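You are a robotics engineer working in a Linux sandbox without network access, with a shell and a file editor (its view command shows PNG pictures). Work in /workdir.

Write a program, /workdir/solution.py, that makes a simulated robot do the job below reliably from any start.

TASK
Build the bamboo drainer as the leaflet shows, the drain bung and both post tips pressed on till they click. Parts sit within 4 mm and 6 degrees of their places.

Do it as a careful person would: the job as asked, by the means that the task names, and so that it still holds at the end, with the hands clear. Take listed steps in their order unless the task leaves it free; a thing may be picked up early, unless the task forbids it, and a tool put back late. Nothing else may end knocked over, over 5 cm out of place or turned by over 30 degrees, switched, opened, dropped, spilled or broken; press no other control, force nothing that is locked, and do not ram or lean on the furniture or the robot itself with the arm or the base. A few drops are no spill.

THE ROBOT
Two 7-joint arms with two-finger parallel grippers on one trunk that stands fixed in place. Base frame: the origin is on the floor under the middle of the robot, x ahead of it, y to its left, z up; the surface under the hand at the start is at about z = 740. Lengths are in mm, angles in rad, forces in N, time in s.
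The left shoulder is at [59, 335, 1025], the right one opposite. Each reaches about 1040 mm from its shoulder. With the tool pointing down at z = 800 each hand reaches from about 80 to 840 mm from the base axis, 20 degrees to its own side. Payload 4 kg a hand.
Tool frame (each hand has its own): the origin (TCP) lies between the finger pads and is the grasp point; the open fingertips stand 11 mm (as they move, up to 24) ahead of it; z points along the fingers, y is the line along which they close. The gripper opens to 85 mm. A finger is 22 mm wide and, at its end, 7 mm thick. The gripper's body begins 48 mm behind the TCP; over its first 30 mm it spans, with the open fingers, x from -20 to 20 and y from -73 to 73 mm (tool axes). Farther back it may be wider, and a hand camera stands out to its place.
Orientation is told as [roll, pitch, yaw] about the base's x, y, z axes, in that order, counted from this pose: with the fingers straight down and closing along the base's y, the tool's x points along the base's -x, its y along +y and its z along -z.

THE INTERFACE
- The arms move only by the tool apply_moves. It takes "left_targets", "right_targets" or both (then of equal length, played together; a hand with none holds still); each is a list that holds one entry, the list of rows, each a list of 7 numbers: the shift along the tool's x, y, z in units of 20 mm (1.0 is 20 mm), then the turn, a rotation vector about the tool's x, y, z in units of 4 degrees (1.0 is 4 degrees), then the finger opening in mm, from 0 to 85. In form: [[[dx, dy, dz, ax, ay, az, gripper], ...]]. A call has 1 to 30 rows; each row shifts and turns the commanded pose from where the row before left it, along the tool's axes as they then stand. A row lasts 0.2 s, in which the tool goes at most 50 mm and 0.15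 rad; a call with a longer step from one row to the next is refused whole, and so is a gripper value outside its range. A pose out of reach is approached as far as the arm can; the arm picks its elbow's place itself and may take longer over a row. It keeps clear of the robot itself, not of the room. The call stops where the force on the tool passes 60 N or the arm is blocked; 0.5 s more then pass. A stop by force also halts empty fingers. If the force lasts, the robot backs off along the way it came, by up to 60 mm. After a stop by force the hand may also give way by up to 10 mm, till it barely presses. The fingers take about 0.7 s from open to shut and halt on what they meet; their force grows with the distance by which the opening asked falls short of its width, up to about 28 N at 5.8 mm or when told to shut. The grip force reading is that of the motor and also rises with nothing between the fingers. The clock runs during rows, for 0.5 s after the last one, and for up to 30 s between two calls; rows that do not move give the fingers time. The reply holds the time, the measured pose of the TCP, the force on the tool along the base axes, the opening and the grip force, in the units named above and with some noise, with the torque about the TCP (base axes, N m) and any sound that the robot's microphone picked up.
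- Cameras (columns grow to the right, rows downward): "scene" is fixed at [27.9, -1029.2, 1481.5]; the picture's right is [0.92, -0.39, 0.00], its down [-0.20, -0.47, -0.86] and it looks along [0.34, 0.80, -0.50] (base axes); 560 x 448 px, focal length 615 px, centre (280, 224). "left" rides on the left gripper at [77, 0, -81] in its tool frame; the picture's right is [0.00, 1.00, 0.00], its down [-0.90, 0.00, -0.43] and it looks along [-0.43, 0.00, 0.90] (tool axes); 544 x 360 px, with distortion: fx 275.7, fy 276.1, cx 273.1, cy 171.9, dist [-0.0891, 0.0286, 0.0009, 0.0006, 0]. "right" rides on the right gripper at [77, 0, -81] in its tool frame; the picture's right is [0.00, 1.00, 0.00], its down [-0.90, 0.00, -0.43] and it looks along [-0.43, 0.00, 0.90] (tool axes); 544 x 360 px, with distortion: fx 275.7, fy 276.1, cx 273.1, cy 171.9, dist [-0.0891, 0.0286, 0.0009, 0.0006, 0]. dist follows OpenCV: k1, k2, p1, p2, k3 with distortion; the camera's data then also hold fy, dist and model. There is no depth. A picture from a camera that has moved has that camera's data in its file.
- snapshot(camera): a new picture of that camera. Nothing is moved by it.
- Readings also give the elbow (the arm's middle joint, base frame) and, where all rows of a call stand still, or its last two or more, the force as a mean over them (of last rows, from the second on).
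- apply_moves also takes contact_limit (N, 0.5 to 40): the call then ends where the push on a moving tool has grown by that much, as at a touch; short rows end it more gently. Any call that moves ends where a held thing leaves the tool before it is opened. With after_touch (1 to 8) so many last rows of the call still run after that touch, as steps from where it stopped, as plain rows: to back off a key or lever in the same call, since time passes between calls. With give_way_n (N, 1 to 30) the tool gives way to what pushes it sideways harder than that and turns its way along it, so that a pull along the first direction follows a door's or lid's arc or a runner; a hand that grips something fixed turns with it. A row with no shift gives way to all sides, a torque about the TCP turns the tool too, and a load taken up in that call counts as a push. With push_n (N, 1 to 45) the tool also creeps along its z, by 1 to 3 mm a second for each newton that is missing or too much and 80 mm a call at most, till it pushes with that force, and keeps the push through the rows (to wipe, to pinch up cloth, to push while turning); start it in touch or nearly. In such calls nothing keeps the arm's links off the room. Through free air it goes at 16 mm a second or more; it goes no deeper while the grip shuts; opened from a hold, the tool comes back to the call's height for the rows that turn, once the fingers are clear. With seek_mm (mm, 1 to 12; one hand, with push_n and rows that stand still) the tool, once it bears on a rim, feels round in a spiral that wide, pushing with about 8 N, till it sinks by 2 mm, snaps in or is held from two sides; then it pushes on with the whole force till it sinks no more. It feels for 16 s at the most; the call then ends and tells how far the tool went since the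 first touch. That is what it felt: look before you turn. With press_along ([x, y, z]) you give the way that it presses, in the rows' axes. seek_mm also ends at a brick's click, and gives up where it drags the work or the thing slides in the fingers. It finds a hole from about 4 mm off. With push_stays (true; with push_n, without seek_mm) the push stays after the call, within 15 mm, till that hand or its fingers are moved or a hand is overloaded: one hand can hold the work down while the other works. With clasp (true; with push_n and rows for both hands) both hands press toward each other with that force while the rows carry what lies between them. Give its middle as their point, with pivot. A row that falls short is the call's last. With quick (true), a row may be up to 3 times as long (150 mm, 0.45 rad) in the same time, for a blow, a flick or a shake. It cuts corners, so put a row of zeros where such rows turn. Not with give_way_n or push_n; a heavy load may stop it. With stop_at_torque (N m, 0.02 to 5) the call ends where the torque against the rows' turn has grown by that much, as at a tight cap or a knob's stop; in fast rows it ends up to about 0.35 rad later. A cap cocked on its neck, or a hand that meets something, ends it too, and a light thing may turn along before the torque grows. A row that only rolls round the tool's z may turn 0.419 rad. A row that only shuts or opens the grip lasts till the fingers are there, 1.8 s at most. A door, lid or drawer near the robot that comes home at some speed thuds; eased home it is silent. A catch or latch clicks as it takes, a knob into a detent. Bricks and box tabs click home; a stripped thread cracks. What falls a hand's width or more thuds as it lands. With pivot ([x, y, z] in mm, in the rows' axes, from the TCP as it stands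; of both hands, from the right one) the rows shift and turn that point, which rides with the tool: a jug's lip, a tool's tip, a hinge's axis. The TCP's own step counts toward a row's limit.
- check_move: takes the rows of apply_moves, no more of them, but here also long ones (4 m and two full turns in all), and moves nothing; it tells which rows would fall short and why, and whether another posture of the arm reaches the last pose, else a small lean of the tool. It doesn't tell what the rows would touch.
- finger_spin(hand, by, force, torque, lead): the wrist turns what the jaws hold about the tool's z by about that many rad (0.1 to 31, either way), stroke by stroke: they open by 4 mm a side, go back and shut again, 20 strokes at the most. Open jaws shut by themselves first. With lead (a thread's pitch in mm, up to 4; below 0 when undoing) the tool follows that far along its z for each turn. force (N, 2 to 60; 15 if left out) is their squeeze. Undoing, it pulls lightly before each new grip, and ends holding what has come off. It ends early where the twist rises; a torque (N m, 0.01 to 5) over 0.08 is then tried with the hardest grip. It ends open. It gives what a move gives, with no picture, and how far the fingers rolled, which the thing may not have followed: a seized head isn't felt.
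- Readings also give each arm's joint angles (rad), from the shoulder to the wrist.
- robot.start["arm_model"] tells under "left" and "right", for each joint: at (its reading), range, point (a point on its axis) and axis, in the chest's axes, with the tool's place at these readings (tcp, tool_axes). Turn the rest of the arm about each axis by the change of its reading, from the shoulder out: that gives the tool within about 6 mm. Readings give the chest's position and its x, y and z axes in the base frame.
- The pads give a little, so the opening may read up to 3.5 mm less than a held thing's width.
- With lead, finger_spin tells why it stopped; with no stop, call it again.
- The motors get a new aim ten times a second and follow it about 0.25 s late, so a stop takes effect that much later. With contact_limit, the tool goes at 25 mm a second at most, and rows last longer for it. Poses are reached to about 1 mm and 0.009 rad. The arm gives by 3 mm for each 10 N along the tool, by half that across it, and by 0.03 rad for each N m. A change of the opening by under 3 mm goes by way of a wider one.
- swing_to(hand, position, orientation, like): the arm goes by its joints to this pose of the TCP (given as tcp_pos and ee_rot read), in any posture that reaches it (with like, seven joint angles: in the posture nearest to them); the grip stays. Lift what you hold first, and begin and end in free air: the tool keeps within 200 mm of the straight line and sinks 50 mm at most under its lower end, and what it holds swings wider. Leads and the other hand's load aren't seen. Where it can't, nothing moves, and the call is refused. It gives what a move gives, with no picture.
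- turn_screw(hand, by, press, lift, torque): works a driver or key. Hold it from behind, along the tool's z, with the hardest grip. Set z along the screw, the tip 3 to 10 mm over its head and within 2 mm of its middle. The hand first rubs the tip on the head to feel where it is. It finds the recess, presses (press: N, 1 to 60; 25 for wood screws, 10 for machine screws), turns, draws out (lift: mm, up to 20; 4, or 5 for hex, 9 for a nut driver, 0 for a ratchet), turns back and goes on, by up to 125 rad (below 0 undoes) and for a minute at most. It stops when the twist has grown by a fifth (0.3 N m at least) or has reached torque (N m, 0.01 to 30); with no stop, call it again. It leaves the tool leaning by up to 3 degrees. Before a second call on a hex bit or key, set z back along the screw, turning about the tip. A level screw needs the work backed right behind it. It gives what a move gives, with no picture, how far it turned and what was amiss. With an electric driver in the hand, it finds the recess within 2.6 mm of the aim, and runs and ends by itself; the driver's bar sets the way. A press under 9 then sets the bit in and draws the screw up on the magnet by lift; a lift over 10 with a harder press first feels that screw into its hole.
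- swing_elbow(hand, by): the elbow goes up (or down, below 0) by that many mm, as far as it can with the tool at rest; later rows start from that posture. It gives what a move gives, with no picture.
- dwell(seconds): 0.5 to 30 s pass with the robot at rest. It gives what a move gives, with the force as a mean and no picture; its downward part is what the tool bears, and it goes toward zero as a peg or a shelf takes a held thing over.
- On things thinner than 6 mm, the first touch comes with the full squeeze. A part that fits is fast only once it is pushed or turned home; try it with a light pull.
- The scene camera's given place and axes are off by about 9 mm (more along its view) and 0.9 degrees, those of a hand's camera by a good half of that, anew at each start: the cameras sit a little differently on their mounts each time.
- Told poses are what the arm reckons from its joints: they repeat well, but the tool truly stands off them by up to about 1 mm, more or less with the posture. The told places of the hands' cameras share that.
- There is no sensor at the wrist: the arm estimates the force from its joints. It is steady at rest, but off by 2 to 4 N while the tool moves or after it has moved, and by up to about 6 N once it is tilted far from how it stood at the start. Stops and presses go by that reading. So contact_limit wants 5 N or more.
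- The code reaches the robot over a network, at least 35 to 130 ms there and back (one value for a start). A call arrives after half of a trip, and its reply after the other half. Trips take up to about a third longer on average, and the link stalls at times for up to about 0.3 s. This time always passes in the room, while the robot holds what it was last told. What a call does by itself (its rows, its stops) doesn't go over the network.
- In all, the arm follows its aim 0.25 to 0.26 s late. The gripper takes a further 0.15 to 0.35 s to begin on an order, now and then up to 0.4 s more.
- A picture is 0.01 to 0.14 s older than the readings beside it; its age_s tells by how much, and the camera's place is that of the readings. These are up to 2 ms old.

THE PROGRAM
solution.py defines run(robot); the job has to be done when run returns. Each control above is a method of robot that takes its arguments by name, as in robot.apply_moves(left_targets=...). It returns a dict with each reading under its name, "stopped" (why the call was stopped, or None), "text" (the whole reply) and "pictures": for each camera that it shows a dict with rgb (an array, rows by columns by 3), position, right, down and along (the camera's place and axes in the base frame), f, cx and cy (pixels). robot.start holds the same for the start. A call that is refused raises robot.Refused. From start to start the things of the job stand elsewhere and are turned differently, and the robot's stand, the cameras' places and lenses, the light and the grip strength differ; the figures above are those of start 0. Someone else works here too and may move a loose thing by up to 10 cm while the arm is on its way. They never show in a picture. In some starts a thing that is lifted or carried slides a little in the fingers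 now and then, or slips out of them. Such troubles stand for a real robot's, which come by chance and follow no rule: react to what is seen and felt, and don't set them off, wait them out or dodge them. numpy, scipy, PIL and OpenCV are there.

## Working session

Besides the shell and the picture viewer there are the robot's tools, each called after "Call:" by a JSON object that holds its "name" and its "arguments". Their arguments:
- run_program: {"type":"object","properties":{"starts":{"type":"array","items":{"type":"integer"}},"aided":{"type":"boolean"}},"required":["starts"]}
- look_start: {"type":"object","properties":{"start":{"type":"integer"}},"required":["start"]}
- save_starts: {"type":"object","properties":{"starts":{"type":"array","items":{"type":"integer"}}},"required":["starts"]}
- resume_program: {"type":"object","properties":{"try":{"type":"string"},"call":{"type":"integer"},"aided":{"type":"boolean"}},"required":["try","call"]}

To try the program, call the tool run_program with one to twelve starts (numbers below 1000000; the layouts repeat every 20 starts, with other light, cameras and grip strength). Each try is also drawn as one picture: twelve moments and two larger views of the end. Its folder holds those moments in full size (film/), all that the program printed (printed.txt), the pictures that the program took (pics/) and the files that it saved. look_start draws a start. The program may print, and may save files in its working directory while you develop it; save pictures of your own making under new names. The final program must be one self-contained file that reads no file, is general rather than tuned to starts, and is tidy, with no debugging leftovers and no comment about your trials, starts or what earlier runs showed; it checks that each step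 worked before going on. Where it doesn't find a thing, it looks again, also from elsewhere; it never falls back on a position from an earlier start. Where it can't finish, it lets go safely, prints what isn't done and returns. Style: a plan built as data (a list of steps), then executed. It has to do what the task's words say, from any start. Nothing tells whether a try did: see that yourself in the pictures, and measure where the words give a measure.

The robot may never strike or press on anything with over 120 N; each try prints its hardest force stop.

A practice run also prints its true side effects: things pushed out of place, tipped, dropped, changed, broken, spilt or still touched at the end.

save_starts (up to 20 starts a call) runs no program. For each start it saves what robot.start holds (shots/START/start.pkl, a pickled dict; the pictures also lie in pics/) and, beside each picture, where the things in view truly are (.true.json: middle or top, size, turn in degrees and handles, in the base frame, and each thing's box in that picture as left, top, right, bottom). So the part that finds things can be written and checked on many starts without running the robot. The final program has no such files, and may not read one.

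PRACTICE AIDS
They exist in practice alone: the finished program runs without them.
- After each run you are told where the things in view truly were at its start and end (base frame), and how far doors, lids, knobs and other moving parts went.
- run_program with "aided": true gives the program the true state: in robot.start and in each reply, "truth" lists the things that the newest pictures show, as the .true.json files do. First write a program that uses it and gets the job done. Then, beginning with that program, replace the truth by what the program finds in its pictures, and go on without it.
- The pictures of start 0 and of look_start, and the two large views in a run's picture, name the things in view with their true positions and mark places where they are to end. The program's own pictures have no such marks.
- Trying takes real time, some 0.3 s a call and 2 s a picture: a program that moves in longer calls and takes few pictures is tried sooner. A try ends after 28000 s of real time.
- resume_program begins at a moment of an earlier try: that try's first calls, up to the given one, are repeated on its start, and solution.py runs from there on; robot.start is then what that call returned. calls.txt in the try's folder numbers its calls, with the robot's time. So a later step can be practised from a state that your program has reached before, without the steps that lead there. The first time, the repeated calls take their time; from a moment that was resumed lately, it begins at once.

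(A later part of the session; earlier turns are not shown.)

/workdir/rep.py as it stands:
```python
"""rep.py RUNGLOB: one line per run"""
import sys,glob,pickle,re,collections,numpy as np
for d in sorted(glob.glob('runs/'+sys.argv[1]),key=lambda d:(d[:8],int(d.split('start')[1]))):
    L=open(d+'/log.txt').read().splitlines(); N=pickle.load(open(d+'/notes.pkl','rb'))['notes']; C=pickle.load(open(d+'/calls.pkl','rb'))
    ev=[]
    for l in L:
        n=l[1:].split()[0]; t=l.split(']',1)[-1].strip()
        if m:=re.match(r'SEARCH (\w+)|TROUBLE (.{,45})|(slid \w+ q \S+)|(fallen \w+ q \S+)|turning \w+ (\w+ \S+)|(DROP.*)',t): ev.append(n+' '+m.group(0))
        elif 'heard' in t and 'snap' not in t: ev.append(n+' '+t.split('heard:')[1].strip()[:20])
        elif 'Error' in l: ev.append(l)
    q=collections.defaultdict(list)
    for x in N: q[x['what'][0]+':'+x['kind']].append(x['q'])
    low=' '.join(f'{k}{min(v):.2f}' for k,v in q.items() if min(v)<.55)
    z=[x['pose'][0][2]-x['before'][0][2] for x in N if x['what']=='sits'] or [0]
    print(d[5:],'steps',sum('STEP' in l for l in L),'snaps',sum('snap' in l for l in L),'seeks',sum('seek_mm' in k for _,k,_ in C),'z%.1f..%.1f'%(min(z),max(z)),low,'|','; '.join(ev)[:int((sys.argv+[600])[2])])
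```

Call:
{"name": "run_program", "arguments": {"starts": [31,32,34,35,36,37,38,39,40,41,42,43]}}

```text
start 31: the program ran to its end; ended at 682 s after 395 calls; force stops 0; side effects: none; picture: runs/030_start31/film.png
truly, at the start (base frame, mm): drainer base middle [481.0, 88.0, 753.0], turned -90.0 degrees; bamboo rail middle [252.0, 153.0, 751.0], turned -97.0 degrees; bamboo rail middle [314.0, 23.0, 751.0], turned 89.0 degrees; bamboo peg middle [273.0, 380.0, 790.0], turned -91.0 degrees; bamboo peg middle [315.0, 379.0, 790.0], turned -91.0 degrees; bamboo peg middle [357.0, 379.0, 790.0], turned -91.0 degrees; bamboo peg middle [399.0, 378.0, 790.0], turned -91.0 degrees; bamboo peg middle [441.0, 377.0, 790.0], turned -91.0 degrees; bamboo peg middle [273.0, 336.0, 790.0], turned -91.0 degrees; bamboo peg middle [315.0, 335.0, 790.0], turned -91.0 degrees; bamboo peg middle [357.0, 335.0, 790.0], turned -91.0 degrees; bamboo peg middle [399.0, 334.0, 790.0], turned -91.0 degrees; bamboo peg middle [441.0, 333.0, 790.0], turned -91.0 degrees; glass post middle [483.0, 377.0, 807.0], turned -91.0 degrees; glass post middle [483.0, 333.0, 807.0], turned -91.0 degrees; cutlery cup middle [476.0, -119.0, 784.0], turned -72.0 degrees
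truly, at the end (base frame, mm): drainer base middle [483.0, 88.0, 753.0], turned -90.0 degrees; bamboo rail middle [428.0, 123.0, 756.0], turned -90.0 degrees; bamboo rail middle [538.0, 122.0, 756.0], turned 89.0 degrees; bamboo peg middle [428.0, 203.0, 790.0], turned -60.0 degrees; bamboo peg middle [429.0, 163.0, 790.0], turned -46.0 degrees; bamboo peg middle [428.0, 123.0, 790.0], turned -60.0 degrees; bamboo peg middle [540.0, 202.0, 790.0], turned -46.0 degrees; bamboo peg middle [539.0, 123.0, 790.0], turned 166.0 degrees; bamboo peg middle [428.0, 83.0, 790.0], turned 165.0 degrees; bamboo peg middle [428.0, 43.0, 790.0], turned -166.0 degrees; bamboo peg middle [539.0, 163.0, 790.0], turned -105.0 degrees; bamboo peg middle [538.0, 83.0, 790.0], turned -121.0 degrees; bamboo peg middle [537.0, 43.0, 790.0], turned -76.0 degrees; glass post middle [414.0, -19.0, 807.0], turned -136.0 degrees; glass post middle [470.0, -20.0, 807.0], turned -135.0 degrees; cutlery cup middle [538.0, -20.0, 789.0], turned -34.0 degrees

start 32: the program ran to its end; ended at 2018 s after 662 calls; force stops 0; side effects: none; picture: runs/030_start32/film.png
truly, at the start (base frame, mm): drainer base middle [454.0, 9.0, 753.0], turned -89.0 degrees; bamboo rail middle [243.0, -65.0, 751.0], turned 97.0 degrees; bamboo rail middle [296.0, 52.0, 751.0], turned -90.0 degrees; bamboo peg middle [250.0, 249.0, 790.0], turned -91.0 degrees; bamboo peg middle [292.0, 248.0, 790.0], turned -91.0 degrees; bamboo peg middle [334.0, 247.0, 790.0], turned -91.0 degrees; bamboo peg middle [376.0, 247.0, 790.0], turned -91.0 degrees; bamboo peg middle [418.0, 246.0, 790.0], turned -91.0 degrees; bamboo peg middle [249.0, 205.0, 790.0], turned -91.0 degrees; bamboo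 peg middle [291.0, 204.0, 790.0], turned -91.0 degrees; bamboo peg middle [333.0, 203.0, 790.0], turned -91.0 degrees; bamboo peg middle [375.0, 203.0, 790.0], turned -91.0 degrees; bamboo peg middle [417.0, 202.0, 790.0], turned -91.0 degrees; glass post middle [460.0, 245.0, 807.0], turned -91.0 degrees; glass post middle [459.0, 201.0, 807.0], turned -91.0 degrees; cutlery cup middle [484.0, -213.0, 784.0], turned 137.0 degrees
truly, at the end (base frame, mm): drainer base middle [455.0, 7.0, 753.0], turned -89.0 degrees; bamboo rail middle [399.0, 40.0, 756.0], turned 91.0 degrees; bamboo rail middle [509.0, 43.0, 756.0], turned -89.0 degrees; bamboo peg middle [261.0, 244.0, 790.0], turned -95.0 degrees; bamboo peg middle [303.0, 240.0, 790.0], turned -95.0 degrees; bamboo peg middle [345.0, 236.0, 790.0], turned -95.0 degrees; bamboo peg middle [508.0, 83.0, 790.0], turned -55.0 degrees; bamboo peg middle [509.0, 43.0, 790.0], turned 170.0 degrees; bamboo peg middle [257.0, 200.0, 790.0], turned -95.0 degrees; bamboo peg middle [299.0, 196.0, 790.0], turned -95.0 degrees; bamboo peg middle [510.0, 3.0, 790.0], turned -161.0 degrees; bamboo peg middle [491.0, 47.0, 751.0], turned -179.0 degrees; bamboo peg middle [511.0, -37.0, 790.0], turned -77.0 degrees; glass post middle [473.0, 219.0, 808.0], turned -97.0 degrees; glass post middle [466.0, 181.0, 807.0], turned -107.0 degrees; cutlery cup middle [484.0, -213.0, 784.0], turned 137.0 degrees

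peg 3 of the cup-side rail: the fingers did not get down to the peg
peg 5 of the cup-side rail: the left hand did not arrive (stopped in row 9 (left hand): the force on the tool changed by as much as was asked)
peg 5 of the cup-side rail: the left hand did not arrive (stopped in row 9 (left hand): the force on the tool changed by as much as was asked)
peg 5 of the cup-side rail: the left hand did not arrive (stopped in row 9 (left hand): the force on the tool changed by as much as was asked)
peg 5 of the cup-side rail: the left hand did not arrive (stopped in row 9 (left hand): the force on the tool changed by as much as was asked)
peg 5 of the cup-side rail: the left hand did not arrive (stopped in row 9 (left hand): the force on the tool changed by as much as was asked)
peg 5 of the cup-side rail: the left hand did not arrive (stopped in row 9 (left hand): the force on the tool changed by as much as was asked)
peg 5 of the cup-side rail: the left hand did not arrive (stopped in row 9 (left hand): the force on the tool changed by as much as was asked)
peg 5 of the cup-side rail: the left hand did not arrive (stopped in row 10 (left hand): the force on the tool changed by as much as was asked)
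peg 5 of the cup-side rail: the left hand did not arrive (stopped in row 9 (left hand): the force on the tool changed by as much as was asked)
peg 5 of the cup-side rail: the left hand did not arrive (stopped in row 9 (left hand): the force on the tool changed by as much as was asked)
peg 5 of the cup-side rail: the left hand did not arrive (stopped in row 9 (left hand): the force on the tool changed by as much as was asked)
peg 5 of the cup-side rail: the left hand did not arrive (stopped in row 9 (left hand): the force on the tool changed by as much as was asked)
peg 5 of the cup-side rail: the left hand did not arrive (stopped in row 9 (left hand): the force on the tool changed by as much as was asked)
peg 5 of the cup-side rail: the left hand did not arrive (stopped in row 10 (left hand): the force on the tool changed by as much as was asked)
peg 5 of the cup-side rail: the left hand did not arrive (stopped in row 9 (left hand): the force on the tool changed by as much as was asked)
Stopped: the peg 5 of the cup-side rail could not be fitted. Not done: peg 5 of the cup-side rail, peg 1 of the other rail, peg 2 of the other rail, peg 3 of the other rail, peg 4 of the other rail, peg 5 of the other rail, cup, divider, post 1, post 2, tip of post 1, tip of post 2.

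start 34: the program ran to its end; ended at 819 s after 431 calls; force stops 0; side effects: none; picture: runs/030_start34/film.png
truly, at the start (base frame, mm): drainer base middle [460.0, -39.0, 753.0], turned -92.0 degrees; bamboo rail middle [238.0, 6.0, 751.0], turned -95.0 degrees; bamboo rail middle [298.0, 0.0, 751.0], turned -90.0 degrees; bamboo peg middle [324.0, 234.0, 790.0], turned -90.0 degrees; bamboo peg middle [366.0, 234.0, 790.0], turned -90.0 degrees; bamboo peg middle [408.0, 234.0, 790.0], turned -90.0 degrees; bamboo peg middle [450.0, 234.0, 790.0], turned -90.0 degrees; bamboo peg middle [492.0, 234.0, 790.0], turned -90.0 degrees; bamboo peg middle [324.0, 190.0, 790.0], turned -90.0 degrees; bamboo peg middle [366.0, 190.0, 790.0], turned -90.0 degrees; bamboo peg middle [408.0, 190.0, 790.0], turned -90.0 degrees; bamboo peg middle [450.0, 190.0, 790.0], turned -90.0 degrees; bamboo peg middle [492.0, 190.0, 790.0], turned -90.0 degrees; glass post middle [534.0, 234.0, 807.0], turned -90.0 degrees; glass post middle [534.0, 190.0, 807.0], turned -90.0 degrees; cutlery cup middle [588.0, -263.0, 784.0], turned -35.0 degrees
truly, at the end (base frame, mm): drainer base middle [461.0, -38.0, 753.0], turned -92.0 degrees; bamboo rail middle [408.0, -1.0, 756.0], turned -93.0 degrees; bamboo rail middle [518.0, -6.0, 756.0], turned -92.0 degrees; bamboo peg middle [412.0, 79.0, 790.0], turned -62.0 degrees; bamboo peg middle [410.0, 40.0, 790.0], turned -48.0 degrees; bamboo peg middle [408.0, -1.0, 790.0], turned -49.0 degrees; bamboo peg middle [521.0, 75.0, 790.0], turned -47.0 degrees; bamboo peg middle [519.0, 34.0, 790.0], turned -18.0 degrees; bamboo peg middle [406.0, -41.0, 790.0], turned -81.0 degrees; bamboo peg middle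 [404.0, -81.0, 790.0], turned -81.0 degrees; bamboo peg middle [518.0, -6.0, 790.0], turned -17.0 degrees; bamboo peg middle [516.0, -46.0, 790.0], turned -33.0 degrees; bamboo peg middle [514.0, -86.0, 790.0], turned -78.0 degrees; glass post middle [389.0, -144.0, 807.0], turned -137.0 degrees; glass post middle [445.0, -146.0, 807.0], turned -137.0 degrees; cutlery cup middle [513.0, -148.0, 789.0], turned -20.0 degrees

start 35: the program ran to its end; ended at 681 s after 395 calls; force stops 0; side effects: none; picture: runs/030_start35/film.png
truly, at the start (base frame, mm): drainer base middle [458.0, 102.0, 753.0], turned -92.0 degrees; bamboo rail middle [256.0, 83.0, 751.0], turned -90.0 degrees; bamboo rail middle [307.0, 102.0, 751.0], turned -92.0 degrees; bamboo peg middle [261.0, 341.0, 790.0], turned -86.0 degrees; bamboo peg middle [303.0, 345.0, 790.0], turned -86.0 degrees; bamboo peg middle [345.0, 348.0, 790.0], turned -86.0 degrees; bamboo peg middle [387.0, 351.0, 790.0], turned -86.0 degrees; bamboo peg middle [429.0, 355.0, 790.0], turned -86.0 degrees; bamboo peg middle [265.0, 298.0, 790.0], turned -86.0 degrees; bamboo peg middle [307.0, 301.0, 790.0], turned -86.0 degrees; bamboo peg middle [348.0, 304.0, 790.0], turned -86.0 degrees; bamboo peg middle [390.0, 307.0, 790.0], turned -86.0 degrees; bamboo peg middle [432.0, 311.0, 790.0], turned -86.0 degrees; glass post middle [471.0, 358.0, 807.0], turned -86.0 degrees; glass post middle [474.0, 314.0, 807.0], turned -86.0 degrees; cutlery cup middle [536.0, -121.0, 784.0], turned -50.0 degrees
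truly, at the end (base frame, mm): drainer base middle [457.0, 106.0, 753.0], turned -93.0 degrees; bamboo rail middle [403.0, 143.0, 756.0], turned -93.0 degrees; bamboo rail middle [513.0, 139.0, 756.0], turned -93.0 degrees; bamboo peg middle [408.0, 223.0, 790.0], turned -76.0 degrees; bamboo peg middle [405.0, 183.0, 790.0], turned -78.0 degrees; bamboo peg middle [403.0, 143.0, 790.0], turned -64.0 degrees; bamboo peg middle [517.0, 219.0, 790.0], turned -48.0 degrees; bamboo peg middle [513.0, 139.0, 790.0], turned 162.0 degrees; bamboo peg middle [401.0, 104.0, 790.0], turned -33.0 degrees; bamboo peg middle [399.0, 64.0, 790.0], turned -62.0 degrees; bamboo peg middle [515.0, 179.0, 790.0], turned -33.0 degrees; bamboo peg middle [511.0, 99.0, 790.0], turned -18.0 degrees; bamboo peg middle [509.0, 59.0, 790.0], turned -63.0 degrees; glass post middle [383.0, 2.0, 807.0], turned -137.0 degrees; glass post middle [439.0, -1.0, 807.0], turned -138.0 degrees; cutlery cup middle [507.0, -5.0, 789.0], turned -45.0 degrees

start 36: the program ran to its end; ended at 713 s after 401 calls; force stops 0; side effects: none; picture: runs/030_start36/film.png
truly, at the start (base frame, mm): drainer base middle [533.0, 80.0, 753.0], turned -91.0 degrees; bamboo rail middle [308.0, 156.0, 751.0], turned -105.0 degrees; bamboo rail middle [400.0, 74.0, 751.0], turned -91.0 degrees; bamboo peg middle [320.0, 339.0, 790.0], turned -77.0 degrees; bamboo peg middle [361.0, 349.0, 790.0], turned -77.0 degrees; bamboo peg middle [402.0, 358.0, 790.0], turned -77.0 degrees; bamboo peg middle [443.0, 367.0, 790.0], turned -77.0 degrees; bamboo peg middle [484.0, 376.0, 790.0], turned -77.0 degrees; bamboo peg middle [330.0, 296.0, 790.0], turned -77.0 degrees; bamboo peg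 middle [371.0, 306.0, 790.0], turned -77.0 degrees; bamboo peg middle [412.0, 315.0, 790.0], turned -77.0 degrees; bamboo peg middle [453.0, 324.0, 790.0], turned -77.0 degrees; bamboo peg middle [494.0, 333.0, 790.0], turned -77.0 degrees; glass post middle [525.0, 385.0, 807.0], turned -77.0 degrees; glass post middle [535.0, 342.0, 807.0], turned -77.0 degrees; cutlery cup middle [569.0, -119.0, 784.0], turned -85.0 degrees
truly, at the end (base frame, mm): drainer base middle [533.0, 79.0, 753.0], turned -90.0 degrees; bamboo rail middle [478.0, 114.0, 756.0], turned -90.0 degrees; bamboo rail middle [589.0, 114.0, 756.0], turned -91.0 degrees; bamboo peg middle [478.0, 193.0, 790.0], turned -61.0 degrees; bamboo peg middle [479.0, 154.0, 790.0], turned -61.0 degrees; bamboo peg middle [478.0, 114.0, 790.0], turned -46.0 degrees; bamboo peg middle [590.0, 193.0, 790.0], turned -46.0 degrees; bamboo peg middle [589.0, 153.0, 790.0], turned -56.0 degrees; bamboo peg middle [478.0, 74.0, 790.0], turned -76.0 degrees; bamboo peg middle [478.0, 34.0, 790.0], turned -60.0 degrees; bamboo peg middle [589.0, 113.0, 790.0], turned -14.0 degrees; bamboo peg middle [588.0, 73.0, 790.0], turned -13.0 degrees; bamboo peg middle [588.0, 33.0, 790.0], turned -57.0 degrees; glass post middle [464.0, -29.0, 807.0], turned -136.0 degrees; glass post middle [520.0, -29.0, 807.0], turned -136.0 degrees; cutlery cup middle [589.0, -29.0, 789.0], turned -89.0 degrees

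start 37: the program ran to its end; ended at 716 s after 401 calls; force stops 0; side effects: none; picture: runs/030_start37/film.png
truly, at the start (base frame, mm): drainer base middle [529.0, 7.0, 753.0], turned -92.0 degrees; bamboo rail middle [281.0, 43.0, 751.0], turned 87.0 degrees; bamboo rail middle [378.0, 41.0, 751.0], turned -87.0 degrees; bamboo peg middle [371.0, 263.0, 790.0], turned -92.0 degrees; bamboo peg middle [413.0, 261.0, 790.0], turned -92.0 degrees; bamboo peg middle [455.0, 260.0, 790.0], turned -92.0 degrees; bamboo peg middle [497.0, 258.0, 790.0], turned -92.0 degrees; bamboo peg middle [539.0, 256.0, 790.0], turned -92.0 degrees; bamboo peg middle [370.0, 219.0, 790.0], turned -92.0 degrees; bamboo peg middle [412.0, 217.0, 790.0], turned -92.0 degrees; bamboo peg middle [454.0, 216.0, 790.0], turned -92.0 degrees; bamboo peg middle [496.0, 214.0, 790.0], turned -92.0 degrees; bamboo peg middle [538.0, 212.0, 790.0], turned -92.0 degrees; glass post middle [581.0, 255.0, 807.0], turned -92.0 degrees; glass post middle [579.0, 211.0, 807.0], turned -92.0 degrees; cutlery cup middle [340.0, -255.0, 784.0], turned 49.0 degrees
truly, at the end (base frame, mm): drainer base middle [529.0, 8.0, 753.0], turned -91.0 degrees; bamboo rail middle [476.0, 45.0, 756.0], turned 89.0 degrees; bamboo rail middle [585.0, 41.0, 756.0], turned -92.0 degrees; bamboo peg middle [478.0, 125.0, 790.0], turned -62.0 degrees; bamboo peg middle [477.0, 85.0, 790.0], turned -47.0 degrees; bamboo peg middle [476.0, 45.0, 790.0], turned -46.0 degrees; bamboo peg middle [588.0, 121.0, 790.0], turned -60.0 degrees; bamboo peg middle [587.0, 81.0, 790.0], turned -16.0 degrees; bamboo peg middle [474.0, 5.0, 790.0], turned -80.0 degrees; bamboo peg middle [474.0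, -35.0, 790.0], turned -80.0 degrees; bamboo peg middle [586.0, 41.0, 790.0], turned -16.0 degrees; bamboo peg middle [584.0, 1.0, 790.0], turned -33.0 degrees; bamboo peg middle [583.0, -39.0, 790.0], turned -60.0 degrees; glass post middle [459.0, -98.0, 807.0], turned -137.0 degrees; glass post middle [514.0, -100.0, 807.0], turned -137.0 degrees; cutlery cup middle [583.0, -101.0, 789.0], turned 49.0 degrees

start 38: the program ran to its end; ended at 713 s after 412 calls; force stops 0; side effects: none; picture: runs/030_start38/film.png
truly, at the start (base frame, mm): drainer base middle [528.0, 0.0, 753.0], turned -95.0 degrees; bamboo rail middle [309.0, 47.0, 751.0], turned -101.0 degrees; bamboo rail middle [379.0, 22.0, 751.0], turned -93.0 degrees; bamboo peg middle [363.0, 246.0, 790.0], turned -78.0 degrees; bamboo peg middle [404.0, 255.0, 790.0], turned -78.0 degrees; bamboo peg middle [445.0, 264.0, 790.0], turned -78.0 degrees; bamboo peg middle [486.0, 273.0, 790.0], turned -78.0 degrees; bamboo peg middle [527.0, 282.0, 790.0], turned -78.0 degrees; bamboo peg middle [372.0, 203.0, 790.0], turned -78.0 degrees; bamboo peg middle [413.0, 212.0, 790.0], turned -78.0 degrees; bamboo peg middle [454.0, 221.0, 790.0], turned -78.0 degrees; bamboo peg middle [495.0, 230.0, 790.0], turned -78.0 degrees; bamboo peg middle [536.0, 239.0, 790.0], turned -78.0 degrees; glass post middle [568.0, 291.0, 807.0], turned -78.0 degrees; glass post middle [577.0, 248.0, 807.0], turned -78.0 degrees; cutlery cup middle [723.0, -214.0, 784.0], turned -157.0 degrees
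truly, at the end (base frame, mm): drainer base middle [528.0, -2.0, 753.0], turned -95.0 degrees; bamboo rail middle [476.0, 38.0, 756.0], turned -95.0 degrees; bamboo rail middle [586.0, 27.0, 756.0], turned -95.0 degrees; bamboo peg middle [484.0, 117.0, 790.0], turned -50.0 degrees; bamboo peg middle [480.0, 77.0, 790.0], turned -51.0 degrees; bamboo peg middle [476.0, 37.0, 790.0], turned -65.0 degrees; bamboo peg middle [593.0, 107.0, 790.0], turned -65.0 degrees; bamboo peg middle [589.0, 67.0, 790.0], turned -20.0 degrees; bamboo peg middle [473.0, -2.0, 790.0], turned -87.0 degrees; bamboo peg middle [469.0, -42.0, 790.0], turned -83.0 degrees; bamboo peg middle [585.0, 27.0, 790.0], turned -19.0 degrees; bamboo peg middle [579.0, -52.0, 790.0], turned -65.0 degrees; glass post middle [451.0, -104.0, 807.0], turned -126.0 degrees; glass post middle [507.0, -109.0, 807.0], turned -141.0 degrees; cutlery cup middle [575.0, -114.0, 789.0], turned -156.0 degrees; cup divider middle [574.0, -114.0, 803.0], turned 176.0 degrees

start 39: the program ran to its end; ended at 706 s after 399 calls; force stops 0; side effects: none; picture: runs/030_start39/film.png
truly, at the start (base frame, mm): drainer base middle [488.0, -1.0, 753.0], turned -93.0 degrees; bamboo rail middle [272.0, -14.0, 751.0], turned 96.0 degrees; bamboo rail middle [344.0, 48.0, 751.0], turned -94.0 degrees; bamboo peg middle [288.0, 259.0, 790.0], turned -80.0 degrees; bamboo peg middle [329.0, 266.0, 790.0], turned -80.0 degrees; bamboo peg middle [371.0, 273.0, 790.0], turned -80.0 degrees; bamboo peg middle [412.0, 281.0, 790.0], turned -80.0 degrees; bamboo peg middle [454.0, 288.0, 790.0], turned -80.0 degrees; bamboo peg middle [296.0, 215.0, 790.0], turned -80.0 degrees; bamboo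 peg middle [337.0, 223.0, 790.0], turned -80.0 degrees; bamboo peg middle [378.0, 230.0, 790.0], turned -80.0 degrees; bamboo peg middle [420.0, 237.0, 790.0], turned -80.0 degrees; bamboo peg middle [461.0, 244.0, 790.0], turned -80.0 degrees; glass post middle [495.0, 295.0, 807.0], turned -80.0 degrees; glass post middle [502.0, 252.0, 807.0], turned -80.0 degrees; cutlery cup middle [523.0, -216.0, 784.0], turned -24.0 degrees
truly, at the end (base frame, mm): drainer base middle [489.0, -1.0, 753.0], turned -92.0 degrees; bamboo rail middle [435.0, 37.0, 756.0], turned 88.0 degrees; bamboo rail middle [545.0, 32.0, 756.0], turned -93.0 degrees; bamboo peg middle [438.0, 117.0, 790.0], turned -63.0 degrees; bamboo peg middle [436.0, 77.0, 790.0], turned -48.0 degrees; bamboo peg middle [435.0, 37.0, 790.0], turned -50.0 degrees; bamboo peg middle [549.0, 111.0, 790.0], turned -63.0 degrees; bamboo peg middle [547.0, 71.0, 790.0], turned -33.0 degrees; bamboo peg middle [433.0, -3.0, 790.0], turned -94.0 degrees; bamboo peg middle [431.0, -43.0, 790.0], turned -81.0 degrees; bamboo peg middle [545.0, 32.0, 790.0], turned -18.0 degrees; bamboo peg middle [543.0, -8.0, 790.0], turned -18.0 degrees; bamboo peg middle [541.0, -48.0, 790.0], turned -62.0 degrees; glass post middle [416.0, -105.0, 807.0], turned -123.0 degrees; glass post middle [472.0, -108.0, 807.0], turned -138.0 degrees; cutlery cup middle [539.0, -110.0, 789.0], turned -25.0 degrees

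start 40: the program ran to its end; ended at 805 s after 427 calls; force stops 0; side effects: none; picture: runs/030_start40/film.png
truly, at the start (base frame, mm): drainer base middle [550.0, -83.0, 753.0], turned -88.0 degrees; bamboo rail middle [288.0, 35.0, 751.0], turned -86.0 degrees; bamboo rail middle [372.0, -12.0, 751.0], turned -105.0 degrees; bamboo peg middle [383.0, 218.0, 790.0], turned -82.0 degrees; bamboo peg middle [425.0, 224.0, 790.0], turned -82.0 degrees; bamboo peg middle [467.0, 229.0, 790.0], turned -82.0 degrees; bamboo peg middle [508.0, 235.0, 790.0], turned -82.0 degrees; bamboo peg middle [550.0, 241.0, 790.0], turned -82.0 degrees; bamboo peg middle [389.0, 174.0, 790.0], turned -82.0 degrees; bamboo peg middle [431.0, 180.0, 790.0], turned -82.0 degrees; bamboo peg middle [473.0, 186.0, 790.0], turned -82.0 degrees; bamboo peg middle [514.0, 192.0, 790.0], turned -82.0 degrees; bamboo peg middle [556.0, 197.0, 790.0], turned -82.0 degrees; glass post middle [591.0, 247.0, 807.0], turned -82.0 degrees; glass post middle [597.0, 203.0, 807.0], turned -82.0 degrees; cutlery cup middle [625.0, -313.0, 784.0], turned 163.0 degrees
truly, at the end (base frame, mm): drainer base middle [549.0, -84.0, 753.0], turned -88.0 degrees; bamboo rail middle [493.0, -51.0, 756.0], turned -88.0 degrees; bamboo rail middle [603.0, -47.0, 756.0], turned -88.0 degrees; bamboo peg middle [489.0, 29.0, 790.0], turned -57.0 degrees; bamboo peg middle [492.0, -51.0, 790.0], turned -58.0 degrees; bamboo peg middle [494.0, -91.0, 790.0], turned -118.0 degrees; bamboo peg middle [491.0, -11.0, 790.0], turned -73.0 degrees; bamboo peg middle [496.0, -131.0, 790.0], turned -126.0 degrees; bamboo peg middle [601.0, -7.0, 790.0], turned -147.0 degrees; bamboo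 peg middle [603.0, -47.0, 790.0], turned -148.0 degrees; bamboo peg middle [604.0, -87.0, 790.0], turned 33.0 degrees; bamboo peg middle [606.0, -127.0, 790.0], turned -118.0 degrees; glass post middle [485.0, -195.0, 807.0], turned -176.0 degrees; glass post middle [542.0, -193.0, 807.0], turned -161.0 degrees; cutlery cup middle [610.0, -190.0, 789.0], turned 171.0 degrees; cup divider middle [610.0, -189.0, 803.0], turned -87.0 degrees

start 41: the program ran to its end; ended at 707 s after 403 calls; force stops 0; side effects: none; picture: runs/030_start41/film.png
truly, at the start (base frame, mm): drainer base middle [527.0, -48.0, 753.0], turned -90.0 degrees; bamboo rail middle [307.0, 49.0, 751.0], turned -88.0 degrees; bamboo rail middle [368.0, -103.0, 751.0], turned -83.0 degrees; bamboo peg middle [381.0, 234.0, 790.0], turned -97.0 degrees; bamboo peg middle [422.0, 230.0, 790.0], turned -97.0 degrees; bamboo peg middle [464.0, 225.0, 790.0], turned -97.0 degrees; bamboo peg middle [506.0, 220.0, 790.0], turned -97.0 degrees; bamboo peg middle [548.0, 215.0, 790.0], turned -97.0 degrees; bamboo peg middle [376.0, 191.0, 790.0], turned -97.0 degrees; bamboo peg middle [417.0, 186.0, 790.0], turned -97.0 degrees; bamboo peg middle [459.0, 181.0, 790.0], turned -97.0 degrees; bamboo peg middle [501.0, 176.0, 790.0], turned -97.0 degrees; bamboo peg middle [543.0, 172.0, 790.0], turned -97.0 degrees; glass post middle [589.0, 210.0, 807.0], turned -97.0 degrees; glass post middle [584.0, 167.0, 807.0], turned -97.0 degrees; cutlery cup middle [560.0, -247.0, 784.0], turned -98.0 degrees
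truly, at the end (base frame, mm): drainer base middle [526.0, -47.0, 753.0], turned -90.0 degrees; bamboo rail middle [471.0, -12.0, 756.0], turned -90.0 degrees; bamboo rail middle [581.0, -11.0, 756.0], turned -90.0 degrees; bamboo peg middle [471.0, 67.0, 790.0], turned -60.0 degrees; bamboo peg middle [471.0, 28.0, 790.0], turned -60.0 degrees; bamboo peg middle [470.0, -12.0, 790.0], turned -59.0 degrees; bamboo peg middle [581.0, 69.0, 790.0], turned -46.0 degrees; bamboo peg middle [581.0, 28.0, 790.0], turned -33.0 degrees; bamboo peg middle [471.0, -52.0, 790.0], turned -74.0 degrees; bamboo peg middle [471.0, -92.0, 790.0], turned -75.0 degrees; bamboo peg middle [581.0, -12.0, 790.0], turned -32.0 degrees; bamboo peg middle [581.0, -52.0, 790.0], turned -14.0 degrees; bamboo peg middle [580.0, -92.0, 790.0], turned -91.0 degrees; glass post middle [458.0, -155.0, 807.0], turned -133.0 degrees; glass post middle [514.0, -155.0, 807.0], turned -134.0 degrees; cutlery cup middle [582.0, -155.0, 789.0], turned -101.0 degrees

start 42: the program ran to its end; ended at 692 s after 403 calls; force stops 0; side effects: none; picture: runs/030_start42/film.png
truly, at the start (base frame, mm): drainer base middle [525.0, -40.0, 753.0], turned -88.0 degrees; bamboo rail middle [286.0, -148.0, 751.0], turned -92.0 degrees; bamboo rail middle [340.0, -79.0, 751.0], turned -95.0 degrees; bamboo peg middle [404.0, 205.0, 790.0], turned -87.0 degrees; bamboo peg middle [446.0, 207.0, 790.0], turned -87.0 degrees; bamboo peg middle [488.0, 210.0, 790.0], turned -87.0 degrees; bamboo peg middle [530.0, 212.0, 790.0], turned -87.0 degrees; bamboo peg middle [572.0, 215.0, 790.0], turned -87.0 degrees; bamboo peg middle [407.0, 161.0, 790.0], turned -87.0 degrees;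 bamboo peg middle [449.0, 163.0, 790.0], turned -87.0 degrees; bamboo peg middle [491.0, 166.0, 790.0], turned -87.0 degrees; bamboo peg middle [532.0, 168.0, 790.0], turned -87.0 degrees; bamboo peg middle [574.0, 171.0, 790.0], turned -87.0 degrees; glass post middle [614.0, 217.0, 807.0], turned -87.0 degrees; glass post middle [616.0, 173.0, 807.0], turned -87.0 degrees; cutlery cup middle [576.0, -315.0, 784.0], turned 35.0 degrees
truly, at the end (base frame, mm): drainer base middle [528.0, -42.0, 753.0], turned -88.0 degrees; bamboo rail middle [471.0, -9.0, 756.0], turned -88.0 degrees; bamboo rail middle [582.0, -6.0, 756.0], turned -88.0 degrees; bamboo peg middle [468.0, 70.0, 790.0], turned -43.0 degrees; bamboo peg middle [472.0, -10.0, 790.0], turned -43.0 degrees; bamboo peg middle [470.0, 31.0, 790.0], turned -73.0 degrees; bamboo peg middle [579.0, 74.0, 790.0], turned -42.0 degrees; bamboo peg middle [580.0, 35.0, 790.0], turned -12.0 degrees; bamboo peg middle [473.0, -49.0, 790.0], turned -88.0 degrees; bamboo peg middle [475.0, -89.0, 790.0], turned -73.0 degrees; bamboo peg middle [582.0, -5.0, 790.0], turned -12.0 degrees; bamboo peg middle [583.0, -45.0, 790.0], turned -13.0 degrees; bamboo peg middle [585.0, -85.0, 790.0], turned -88.0 degrees; glass post middle [464.0, -152.0, 807.0], turned -105.0 degrees; glass post middle [520.0, -150.0, 807.0], turned -148.0 degrees; cutlery cup middle [588.0, -147.0, 789.0], turned 43.0 degrees

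start 43: the program ran to its end; ended at 767 s after 413 calls; force stops 0; side effects: none; picture: runs/030_start43/film.png
truly, at the start (base frame, mm): drainer base middle [495.0, 0.0, 753.0], turned -85.0 degrees; bamboo rail middle [265.0, 51.0, 751.0], turned -90.0 degrees; bamboo rail middle [339.0, -23.0, 751.0], turned -81.0 degrees; bamboo peg middle [266.0, 257.0, 790.0], turned -87.0 degrees; bamboo peg middle [308.0, 259.0, 790.0], turned -87.0 degrees; bamboo peg middle [350.0, 261.0, 790.0], turned -87.0 degrees; bamboo peg middle [392.0, 263.0, 790.0], turned -87.0 degrees; bamboo peg middle [434.0, 265.0, 790.0], turned -87.0 degrees; bamboo peg middle [268.0, 213.0, 790.0], turned -87.0 degrees; bamboo peg middle [310.0, 215.0, 790.0], turned -87.0 degrees; bamboo peg middle [352.0, 217.0, 790.0], turned -87.0 degrees; bamboo peg middle [394.0, 219.0, 790.0], turned -87.0 degrees; bamboo peg middle [436.0, 221.0, 790.0], turned -87.0 degrees; glass post middle [475.0, 267.0, 807.0], turned -87.0 degrees; glass post middle [478.0, 223.0, 807.0], turned -87.0 degrees; cutlery cup middle [523.0, -256.0, 784.0], turned -159.0 degrees
truly, at the end (base frame, mm): drainer base middle [497.0, -3.0, 753.0], turned -85.0 degrees; bamboo rail middle [440.0, 26.0, 756.0], turned -84.0 degrees; bamboo rail middle [549.0, 36.0, 756.0], turned -85.0 degrees; bamboo peg middle [432.0, 106.0, 790.0], turned -25.0 degrees; bamboo peg middle [436.0, 66.0, 790.0], turned -55.0 degrees; bamboo peg middle [440.0, 26.0, 790.0], turned -41.0 degrees; bamboo peg middle [542.0, 116.0, 790.0], turned -56.0 degrees; bamboo peg middle [549.0, 36.0, 790.0], turned -10.0 degrees; bamboo peg middle [443.0, -14.0, 790.0], turned -22.0 degrees; bamboo peg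 middle [447.0, -53.0, 790.0], turned -73.0 degrees; bamboo peg middle [545.0, 76.0, 790.0], turned -25.0 degrees; bamboo peg middle [553.0, -4.0, 790.0], turned -26.0 degrees; glass post middle [439.0, -117.0, 807.0], turned -126.0 degrees; glass post middle [495.0, -112.0, 807.0], turned -130.0 degrees; cutlery cup middle [563.0, -105.0, 789.0], turned -151.0 degrees; cup divider middle [562.0, -105.0, 803.0], turned -85.0 degrees
```

```bash
cd /workdir; python rep.py '030*' 330; grep -n 'STEP peg [345] of the cup' runs/030_start32/log.txt
```

```text
030_start31 steps 19 snaps 3 seeks 0 z-1.0..1.1 l:base0.20 | 
030_start32 steps 8 snaps 1 seeks 1 z-0.4..1.6 l:base0.20 l:rail0.31 h:rail0.53 l:peg0.34 h:peg0.50 s:peg0.33 f:peg0.20 l:rack0.30 | 71 SEARCH rail; 85 fallen rail q 1.0; 151 TROUBLE the part slipped out of the fingers; 159 TROUBLE the peg does not sit in its place; 161 SEARCH peg; 173 fallen peg q 0.77; 183 SEARCH peg; 197 fallen peg q 0.74; 208 SEARCH peg; 221 fallen peg q 0.75; 231 SEARCH peg; 244 fallen peg q 0.72; 255 SEARCH peg; 269 fallen peg q 0.69; 2
030_start34 steps 19 snaps 3 seeks 1 z-1.0..1.0 l:base0.09 h:rail0.40 s:rail0.47 l:cup0.11 | 83 slid rail q 0.47; 108 slid rail q 0.53; 297 SEARCH cup; 313 fallen cup q 0.89
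030_start35 steps 19 snaps 3 seeks 3 z-1.1..2.4 l:base0.49 | 
030_start36 steps 19 snaps 3 seeks 1 z-1.5..1.3  | 
030_start37 steps 19 snaps 3 seeks 4 z-2.2..1.7  | 
030_start38 steps 19 snaps 3 seeks 2 z-1.6..0.8 l:base0.39 h:peg0.38 | 155 slid peg q 0.88; 227 slid peg q 0.94
030_start39 steps 19 snaps 3 seeks 1 z-1.5..2.5 h:peg0.50 | 
030_start40 steps 19 snaps 3 seeks 1 z-1.2..1.0 l:bung0.01 | 53 SEARCH bung; 66 fallen bung q 1.0
030_start41 steps 19 snaps 3 seeks 3 z-2.1..2.2 l:base0.51 | 
030_start42 steps 19 snaps 3 seeks 2 z-0.9..2.4 h:post0.50 h:tip0.25 | 374 slid tip q 0.97
030_start43 steps 19 snaps 3 seeks 4 z-2.0..0.8 l:base0.27 s:peg0.46 h:post0.50 | 
391:[515 1481s] STEP peg 3 of the cup-side rail
415:[547 1536s] STEP peg 4 of the cup-side rail
428:[564 1563s] STEP peg 5 of the cup-side rail
```

```bash
cd /workdir && W=175 ./lg 030_start32 150 300 'checkp\|locate base\|pressed' | head -90
```

```text
151 reply: row 12: the held thing left the tool; the commanded pose is now the measured one
151 TROUBLE the part slipped out of the fingers
153 sits peg q 0.33 d [0.34 -0.1 -0.01] [-0.16 -0.32 0.] at [508.7 3.4 745.5]
153 travel z [188. 188. 188. 188. 189. 189. 189. 189. 190. 190. 190.] j [0.79 0.66 0.29 1.33 -0.18 1.19 1.41]
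155 travel z [190. 190. 190. 190. 190. 190. 190. 190. 190. 190. 190. 190. 190. 190.] j [0.68 0.56 -0.02 1.47 0.01 1.11 2.43]
157 travel z [190. 190. 190. 190. 190. 190. 190. 190. 190. 190. 190. 190. 190. 190. 190. 190.] j [0.88 0.8 0.4 1.07 -0.29 1.33 0.9]
159 sits peg q 0.33 d [0.03 -0.03 1.58] [0.68 -0.28 0.06] at [508.3 3.5 747.1]
159 TROUBLE the peg does not sit in its place
161 SEARCH peg [501.16 15.4 844.1]
161 travel z [203. 205. 207. 210. 212. 214. 216. 218. 221. 223. 225. 227. 229. 232. 234. 236. 238. 240. 242. 245. 247. 249. 251. 253. 256. 258. 260. 260.] j [0.92 0.81 0.84 1.
163 travel z [260. 260. 260. 260. 260. 260. 260. 260. 260. 260. 260. 260. 260. 260.] j [0.7 0.47 0.02 1.39 -0.01 1.27 2.46]
165 travel z [260. 260. 260. 260. 260. 260. 260. 260. 260. 260. 260. 260. 260. 260. 260. 260.] j [0.87 0.72 0.41 0.98 -0.27 1.49 0.89]
167 found peg (([490., 17., 751.]), 90, 0.75) (([593., -146., 761.]), 86, 0.39)
167 travel z [259. 259. 256. 252. 249. 246. 243. 239. 236. 233. 229. 226. 223. 219. 216. 213. 210. 206. 203. 200. 196. 193. 190. 186. 183. 180. 177. 173.] j [0.91 0.74 0.85 1.
169 travel z [174. 174. 173. 173. 173. 173. 172. 172. 172. 171. 171. 171. 171. 170.] j [0.6 0.48 -0.04 1.68 0.03 0.99 2.49]
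171 travel z [171. 171. 170. 170. 170. 170. 170. 170. 170. 170. 170. 170. 170. 170. 170. 170.] j [0.86 0.69 0.41 1.35 -0.28 1.16 0.93]
173 fallen peg q 0.77 d [0. 0. -0.] [0. 0. 0.] at [482.5 107.3 751.]
173 found peg (([483., 107., 751.]), 90, 0.77)
173 push 113.08 24.2
173 travel z [177. 183. 190. 196. 203. 209. 216. 222. 229. 235. 242. 248. 255. 262. 268. 275. 281. 288. 294. 301. 307. 314. 320. 327. 333. 340. 340.] j [0.95 0.76 0.92 1.44 -0
175 travel z [341. 341. 334. 326. 319. 312. 304. 297. 289. 282. 275. 267. 260. 253. 245. 238. 231. 223. 216. 209. 201. 194. 186. 179. 172. 164. 157. 150. 142. 141. 141. 141. 1
179 locate peg q 0.52 d [-0.98 -0.41 -0.] [-0. 0. -0.01] at [481.5 106.9 751.]
182 pushed [-9.68 -59.59 0.5] [1.8 0.3 -0.2]
183 SEARCH peg [471.84 47.29 751.5]
183 travel z [129. 129. 129. 136. 154. 172. 189. 207. 225. 242. 260. 260.] j [0.56 0.83 -0.52 1.6 0.86 0.78 1.71]
186 travel z [260. 260. 260. 260. 260. 260. 260. 260. 260. 260. 260. 260. 260. 260.] j [0.3 0.58 -0.79 1.39 0.41 1.34 2.05]
188 travel z [260. 260. 260. 260. 260. 260. 260. 260. 260. 260. 260. 260. 260. 260. 260. 260.] j [0.59 0.71 -0.34 1.02 0.22 1.45 0.58]
190 found peg (([484., 87., 751.]), 90, 0.74) (([513., 140., 752.]), 85, 0.67) (([593., -146., 764.]), 86, 0.29)
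190 travel z [260. 260. 257. 254. 250. 247. 244. 240. 237. 234. 230. 227. 224. 220. 217. 213. 210. 207. 203. 200. 197. 193. 190. 187. 183. 180. 177. 173.] j [0.63 0.63 0.12 1.
193 travel z [170. 170. 170. 170. 170. 170. 170. 170. 170. 170. 170. 170. 170.] j [0.38 0.75 -0.76 1.41 0.53 1.19 1.94]
195 travel z [171. 171. 171. 171. 171. 171. 171. 170. 170. 170. 170. 170. 170. 170. 170. 170.] j [0.64 0.86 -0.33 1.02 0.26 1.31 0.56]
197 fallen peg q 0.74 d [0. 0. 0.] [0. 0. 0.] at [483.6 86.8 751.]
197 found peg (([484., 87., 751.]), 90, 0.74)
197 push 110.81 40.87
197 travel z [176. 181. 187. 192. 198. 203. 209. 214. 219. 225. 230. 236. 241. 247. 252. 258. 263. 269. 274. 280. 285. 291. 296. 302. 307. 313. 318. 324. 329. 335. 340. 340.] 
200 travel z [339. 339. 330. 322. 314. 306. 298. 289. 281. 273. 265. 257. 249. 240. 232. 224. 216. 208. 200. 191. 183. 175. 167. 159. 150. 142. 134. 129. 129. 129. 129. 129. 1
204 locate peg q 0.5 d [0.09 0.19 0.] [-0. 0. -0.01] at [483.6 87. 751.]
207 pushed [-10.44 32.03 0.13] [-1.5 0.6 -1.2]
208 SEARCH peg [473.2 118.98 751.13]
208 travel z [129. 129. 129. 136. 154. 172. 189. 207. 225. 242. 260. 260.] j [0.9 0.7 0.18 1.77 0.17 0.52 2.14]
211 travel z [261. 261. 261. 261. 261. 261. 261. 261. 260. 260. 260. 260. 260. 260.] j [0.65 0.35 0.05 1.58 -0.02 1.21 2.54]
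213 travel z [259. 260. 260. 260. 260. 260. 260. 260. 260. 260. 260. 260. 260. 260. 260. 260.] j [0.86 0.58 0.41 1.24 -0.23 1.37 0.89]
215 found peg (([486., 96., 751.]), 90, 0.58)
215 travel z [258. 258. 255. 252. 249. 246. 243. 239. 236. 233. 230. 227. 224. 221. 217. 214. 211. 208. 205. 202. 198. 195. 192. 189. 186. 183. 179. 176. 173.] j [0.94 0.64 0.
217 travel z [172. 172. 172. 172. 172. 172. 171. 171. 171. 171. 171. 171. 170. 170.] j [0.63 0.5 -0.03 1.66 0.02 0.99 2.47]
219 travel z [170. 170. 170. 170. 170. 170. 170. 170. 170. 170. 170. 170. 170. 170. 170. 170.] j [0.87 0.71 0.4 1.32 -0.28 1.17 0.93]
221 fallen peg q 0.75 d [-0. 0. 0.] [0. 0. 0.] at [485.8 95.9 751.]
221 found peg (([486., 96., 751.]), 90, 0.75)
221 push 115.6 42.55
221 travel z [177. 183. 189. 195. 202. 208. 214. 221. 227. 233. 239. 246. 252. 258. 265. 271. 277. 283. 290. 296. 302. 309. 315. 321. 327. 334. 340. 340.] j [0.95 0.78 0.9 1.4
223 travel z [343. 343. 335. 328. 321. 313. 306. 298. 291. 284. 276. 269. 261. 254. 247. 239. 232. 224. 217. 209. 202. 195. 187. 180. 172. 165. 158. 150. 143. 135. 129. 129. 1
227 locate peg q 0.5 d [-0.46 -0.53 0.] [0. 0. 0.06] at [485.3 95.3 751.]
230 pushed [-6.09 -33.6 2.3] [-0.1 1.8 1.4]
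231 SEARCH peg [479.22 61.74 753.3]
231 travel z [129. 129. 129. 136. 154. 171. 189. 207. 225. 242. 260. 260.] j [0.66 0.84 -0.4 1.53 0.73 0.78 1.76]
234 travel z [261. 261. 261. 261. 261. 261. 261. 260. 260. 260. 260. 260. 260.] j [0.38 0.57 -0.66 1.34 0.35 1.33 2.11]
236 travel z [260. 260. 260. 260. 260. 260. 260. 260. 260. 260. 260. 260. 260. 260. 260. 260.] j [0.66 0.74 -0.24 0.93 0.15 1.49 0.63]
238 found peg (([491., -13., 751.]), 90, 0.62) (([595., -151., 763.]), 89, 0.55)
238 travel z [260. 260. 257. 253. 250. 247. 243. 240. 237. 233. 230. 227. 223. 220. 217. 213. 210. 207. 203. 200. 197. 193. 190. 187. 183. 180. 177. 173.] j [0.7 0.66 0.24 1.0
240 travel z [173. 173. 173. 173. 172. 172. 172. 172. 171. 171. 171. 171. 170.] j [0.41 0.7 -0.66 1.44 0.46 1.16 2.]
242 travel z [170. 170. 170. 170. 170. 170. 170. 170. 170. 170. 170. 170. 170. 170. 170. 170.] j [0.66 0.83 -0.24 1.05 0.18 1.28 0.62]
244 fallen peg q 0.72 d [0. 0. 0.] [0. 0. 0.] at [491.6 -12.4 751.]
244 found peg (([492., -12., 751.]), 90, 0.72)
244 push 111.3 43.9
244 travel z [175. 181. 186. 192. 197. 203. 208. 214. 219. 225. 230. 236. 241. 247. 252. 258. 263. 269. 274. 280. 285. 291. 296. 302. 307. 313. 318. 324. 329. 335. 340. 340.] 
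247 travel z [340. 340. 332. 324. 315. 307. 299. 291. 283. 274. 266. 258. 250. 241. 233. 225. 217. 209. 200. 192. 184. 176. 167. 159. 151. 143. 135. 129. 129. 129. 129. 129. 1
251 locate peg q 0.47 d [-0.64 -0.4 0.] [0. 0. 0.06] at [491. -12.8 751.]
254 pushed [-10.04 31.66 -0.17] [-1.8 0.4 0.]
255 SEARCH peg [480.93 18.91 750.83]
255 travel z [129. 129. 129. 135. 153. 171. 189. 207. 224. 242. 260. 260.] j [0.9 0.71 0.16 1.75 0.18 0.53 2.14]
258 travel z [261. 261. 261. 261. 261. 261. 260. 260. 260. 260. 260. 260. 260. 260.] j [0.67 0.36 0.04 1.56 -0.01 1.22 2.52]
260 travel z [258. 258. 258. 258. 259. 259. 259. 259. 259. 259. 259. 260. 260. 260. 260. 260.] j [0.88 0.61 0.44 1.2 -0.25 1.39 0.9]
262 found peg (([490., -1., 751.]), 90, 0.74)
262 travel z [260. 260. 257. 254. 251. 247. 244. 241. 238. 235. 231. 228. 225. 222. 218. 215. 212. 209. 205. 202. 199. 196. 193. 189. 186. 183. 180. 176. 173.] j [0.95 0.64 0.
265 travel z [169. 169. 169. 170. 170. 170. 170. 170. 170. 170. 170. 170. 170. 170.] j [0.65 0.51 -0.01 1.64 0.01 1. 2.48]
267 travel z [171. 171. 170. 170. 170. 170. 170. 170. 170. 170. 170. 170. 170. 170. 170. 170.] j [0.89 0.72 0.43 1.29 -0.3 1.19 0.93]
269 fallen peg q 0.69 d [0. 0. 0.] [0. 0. 0.] at [487.2 89.3 751.]
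269 found peg (([487., 89., 751.]), 90, 0.69)
269 push 115.92 48.9
269 travel z [171. 171. 167. 164. 160. 157. 153. 150. 146. 143. 139. 136. 132. 129. 129. 129. 129. 129. 129. 129. 129. 129. 129. 129. 129. 129. 129. 129. 129. 129.] j [0.96 0.
272 locate peg q 0.47 d [-0.01 0.18 0.] [0. 0. -0.05] at [487.2 89.5 751.]
275 pushed [-8.73 32.16 0.53] [-2. 0.9 -0.8]
276 SEARCH peg [478.43 121.62 751.53]
276 travel z [129. 129. 129. 136. 154. 172. 189. 207. 225. 242. 260. 260.] j [0.83 0.68 0.09 1.78 0.27 0.51 2.11]
279 travel z [260. 260. 260. 260. 260. 260. 260. 260. 260. 260. 260. 260. 260. 260.] j [0.57 0.35 -0.06 1.57 0.03 1.21 2.5]
281 travel z [259. 259. 259. 259. 259. 259. 259. 260. 260. 260. 260. 260. 260. 260. 260. 260.] j [0.79 0.58 0.32 1.23 -0.18 1.37 0.85]
283 found peg (([489., 8., 751.]), 90, 0.81)
283 travel z [261. 261. 257. 254. 251. 248. 244. 241. 238. 235. 231. 228. 225. 222. 219. 215. 212. 209. 206. 202. 199. 196. 193. 189. 186. 183. 180. 176. 173.] j [0.89 0.6 0.8
285 travel z [173. 173. 173. 172. 172. 172. 172. 172. 171. 171. 171. 171. 170. 170.] j [0.55 0.5 -0.14 1.66 0.08 0.99 2.44]
287 travel z [171. 171. 171. 171. 171. 171. 171. 171. 171. 170. 170. 170. 170. 170. 170. 170.] j [0.82 0.7 0.32 1.31 -0.22 1.17 0.88]
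```

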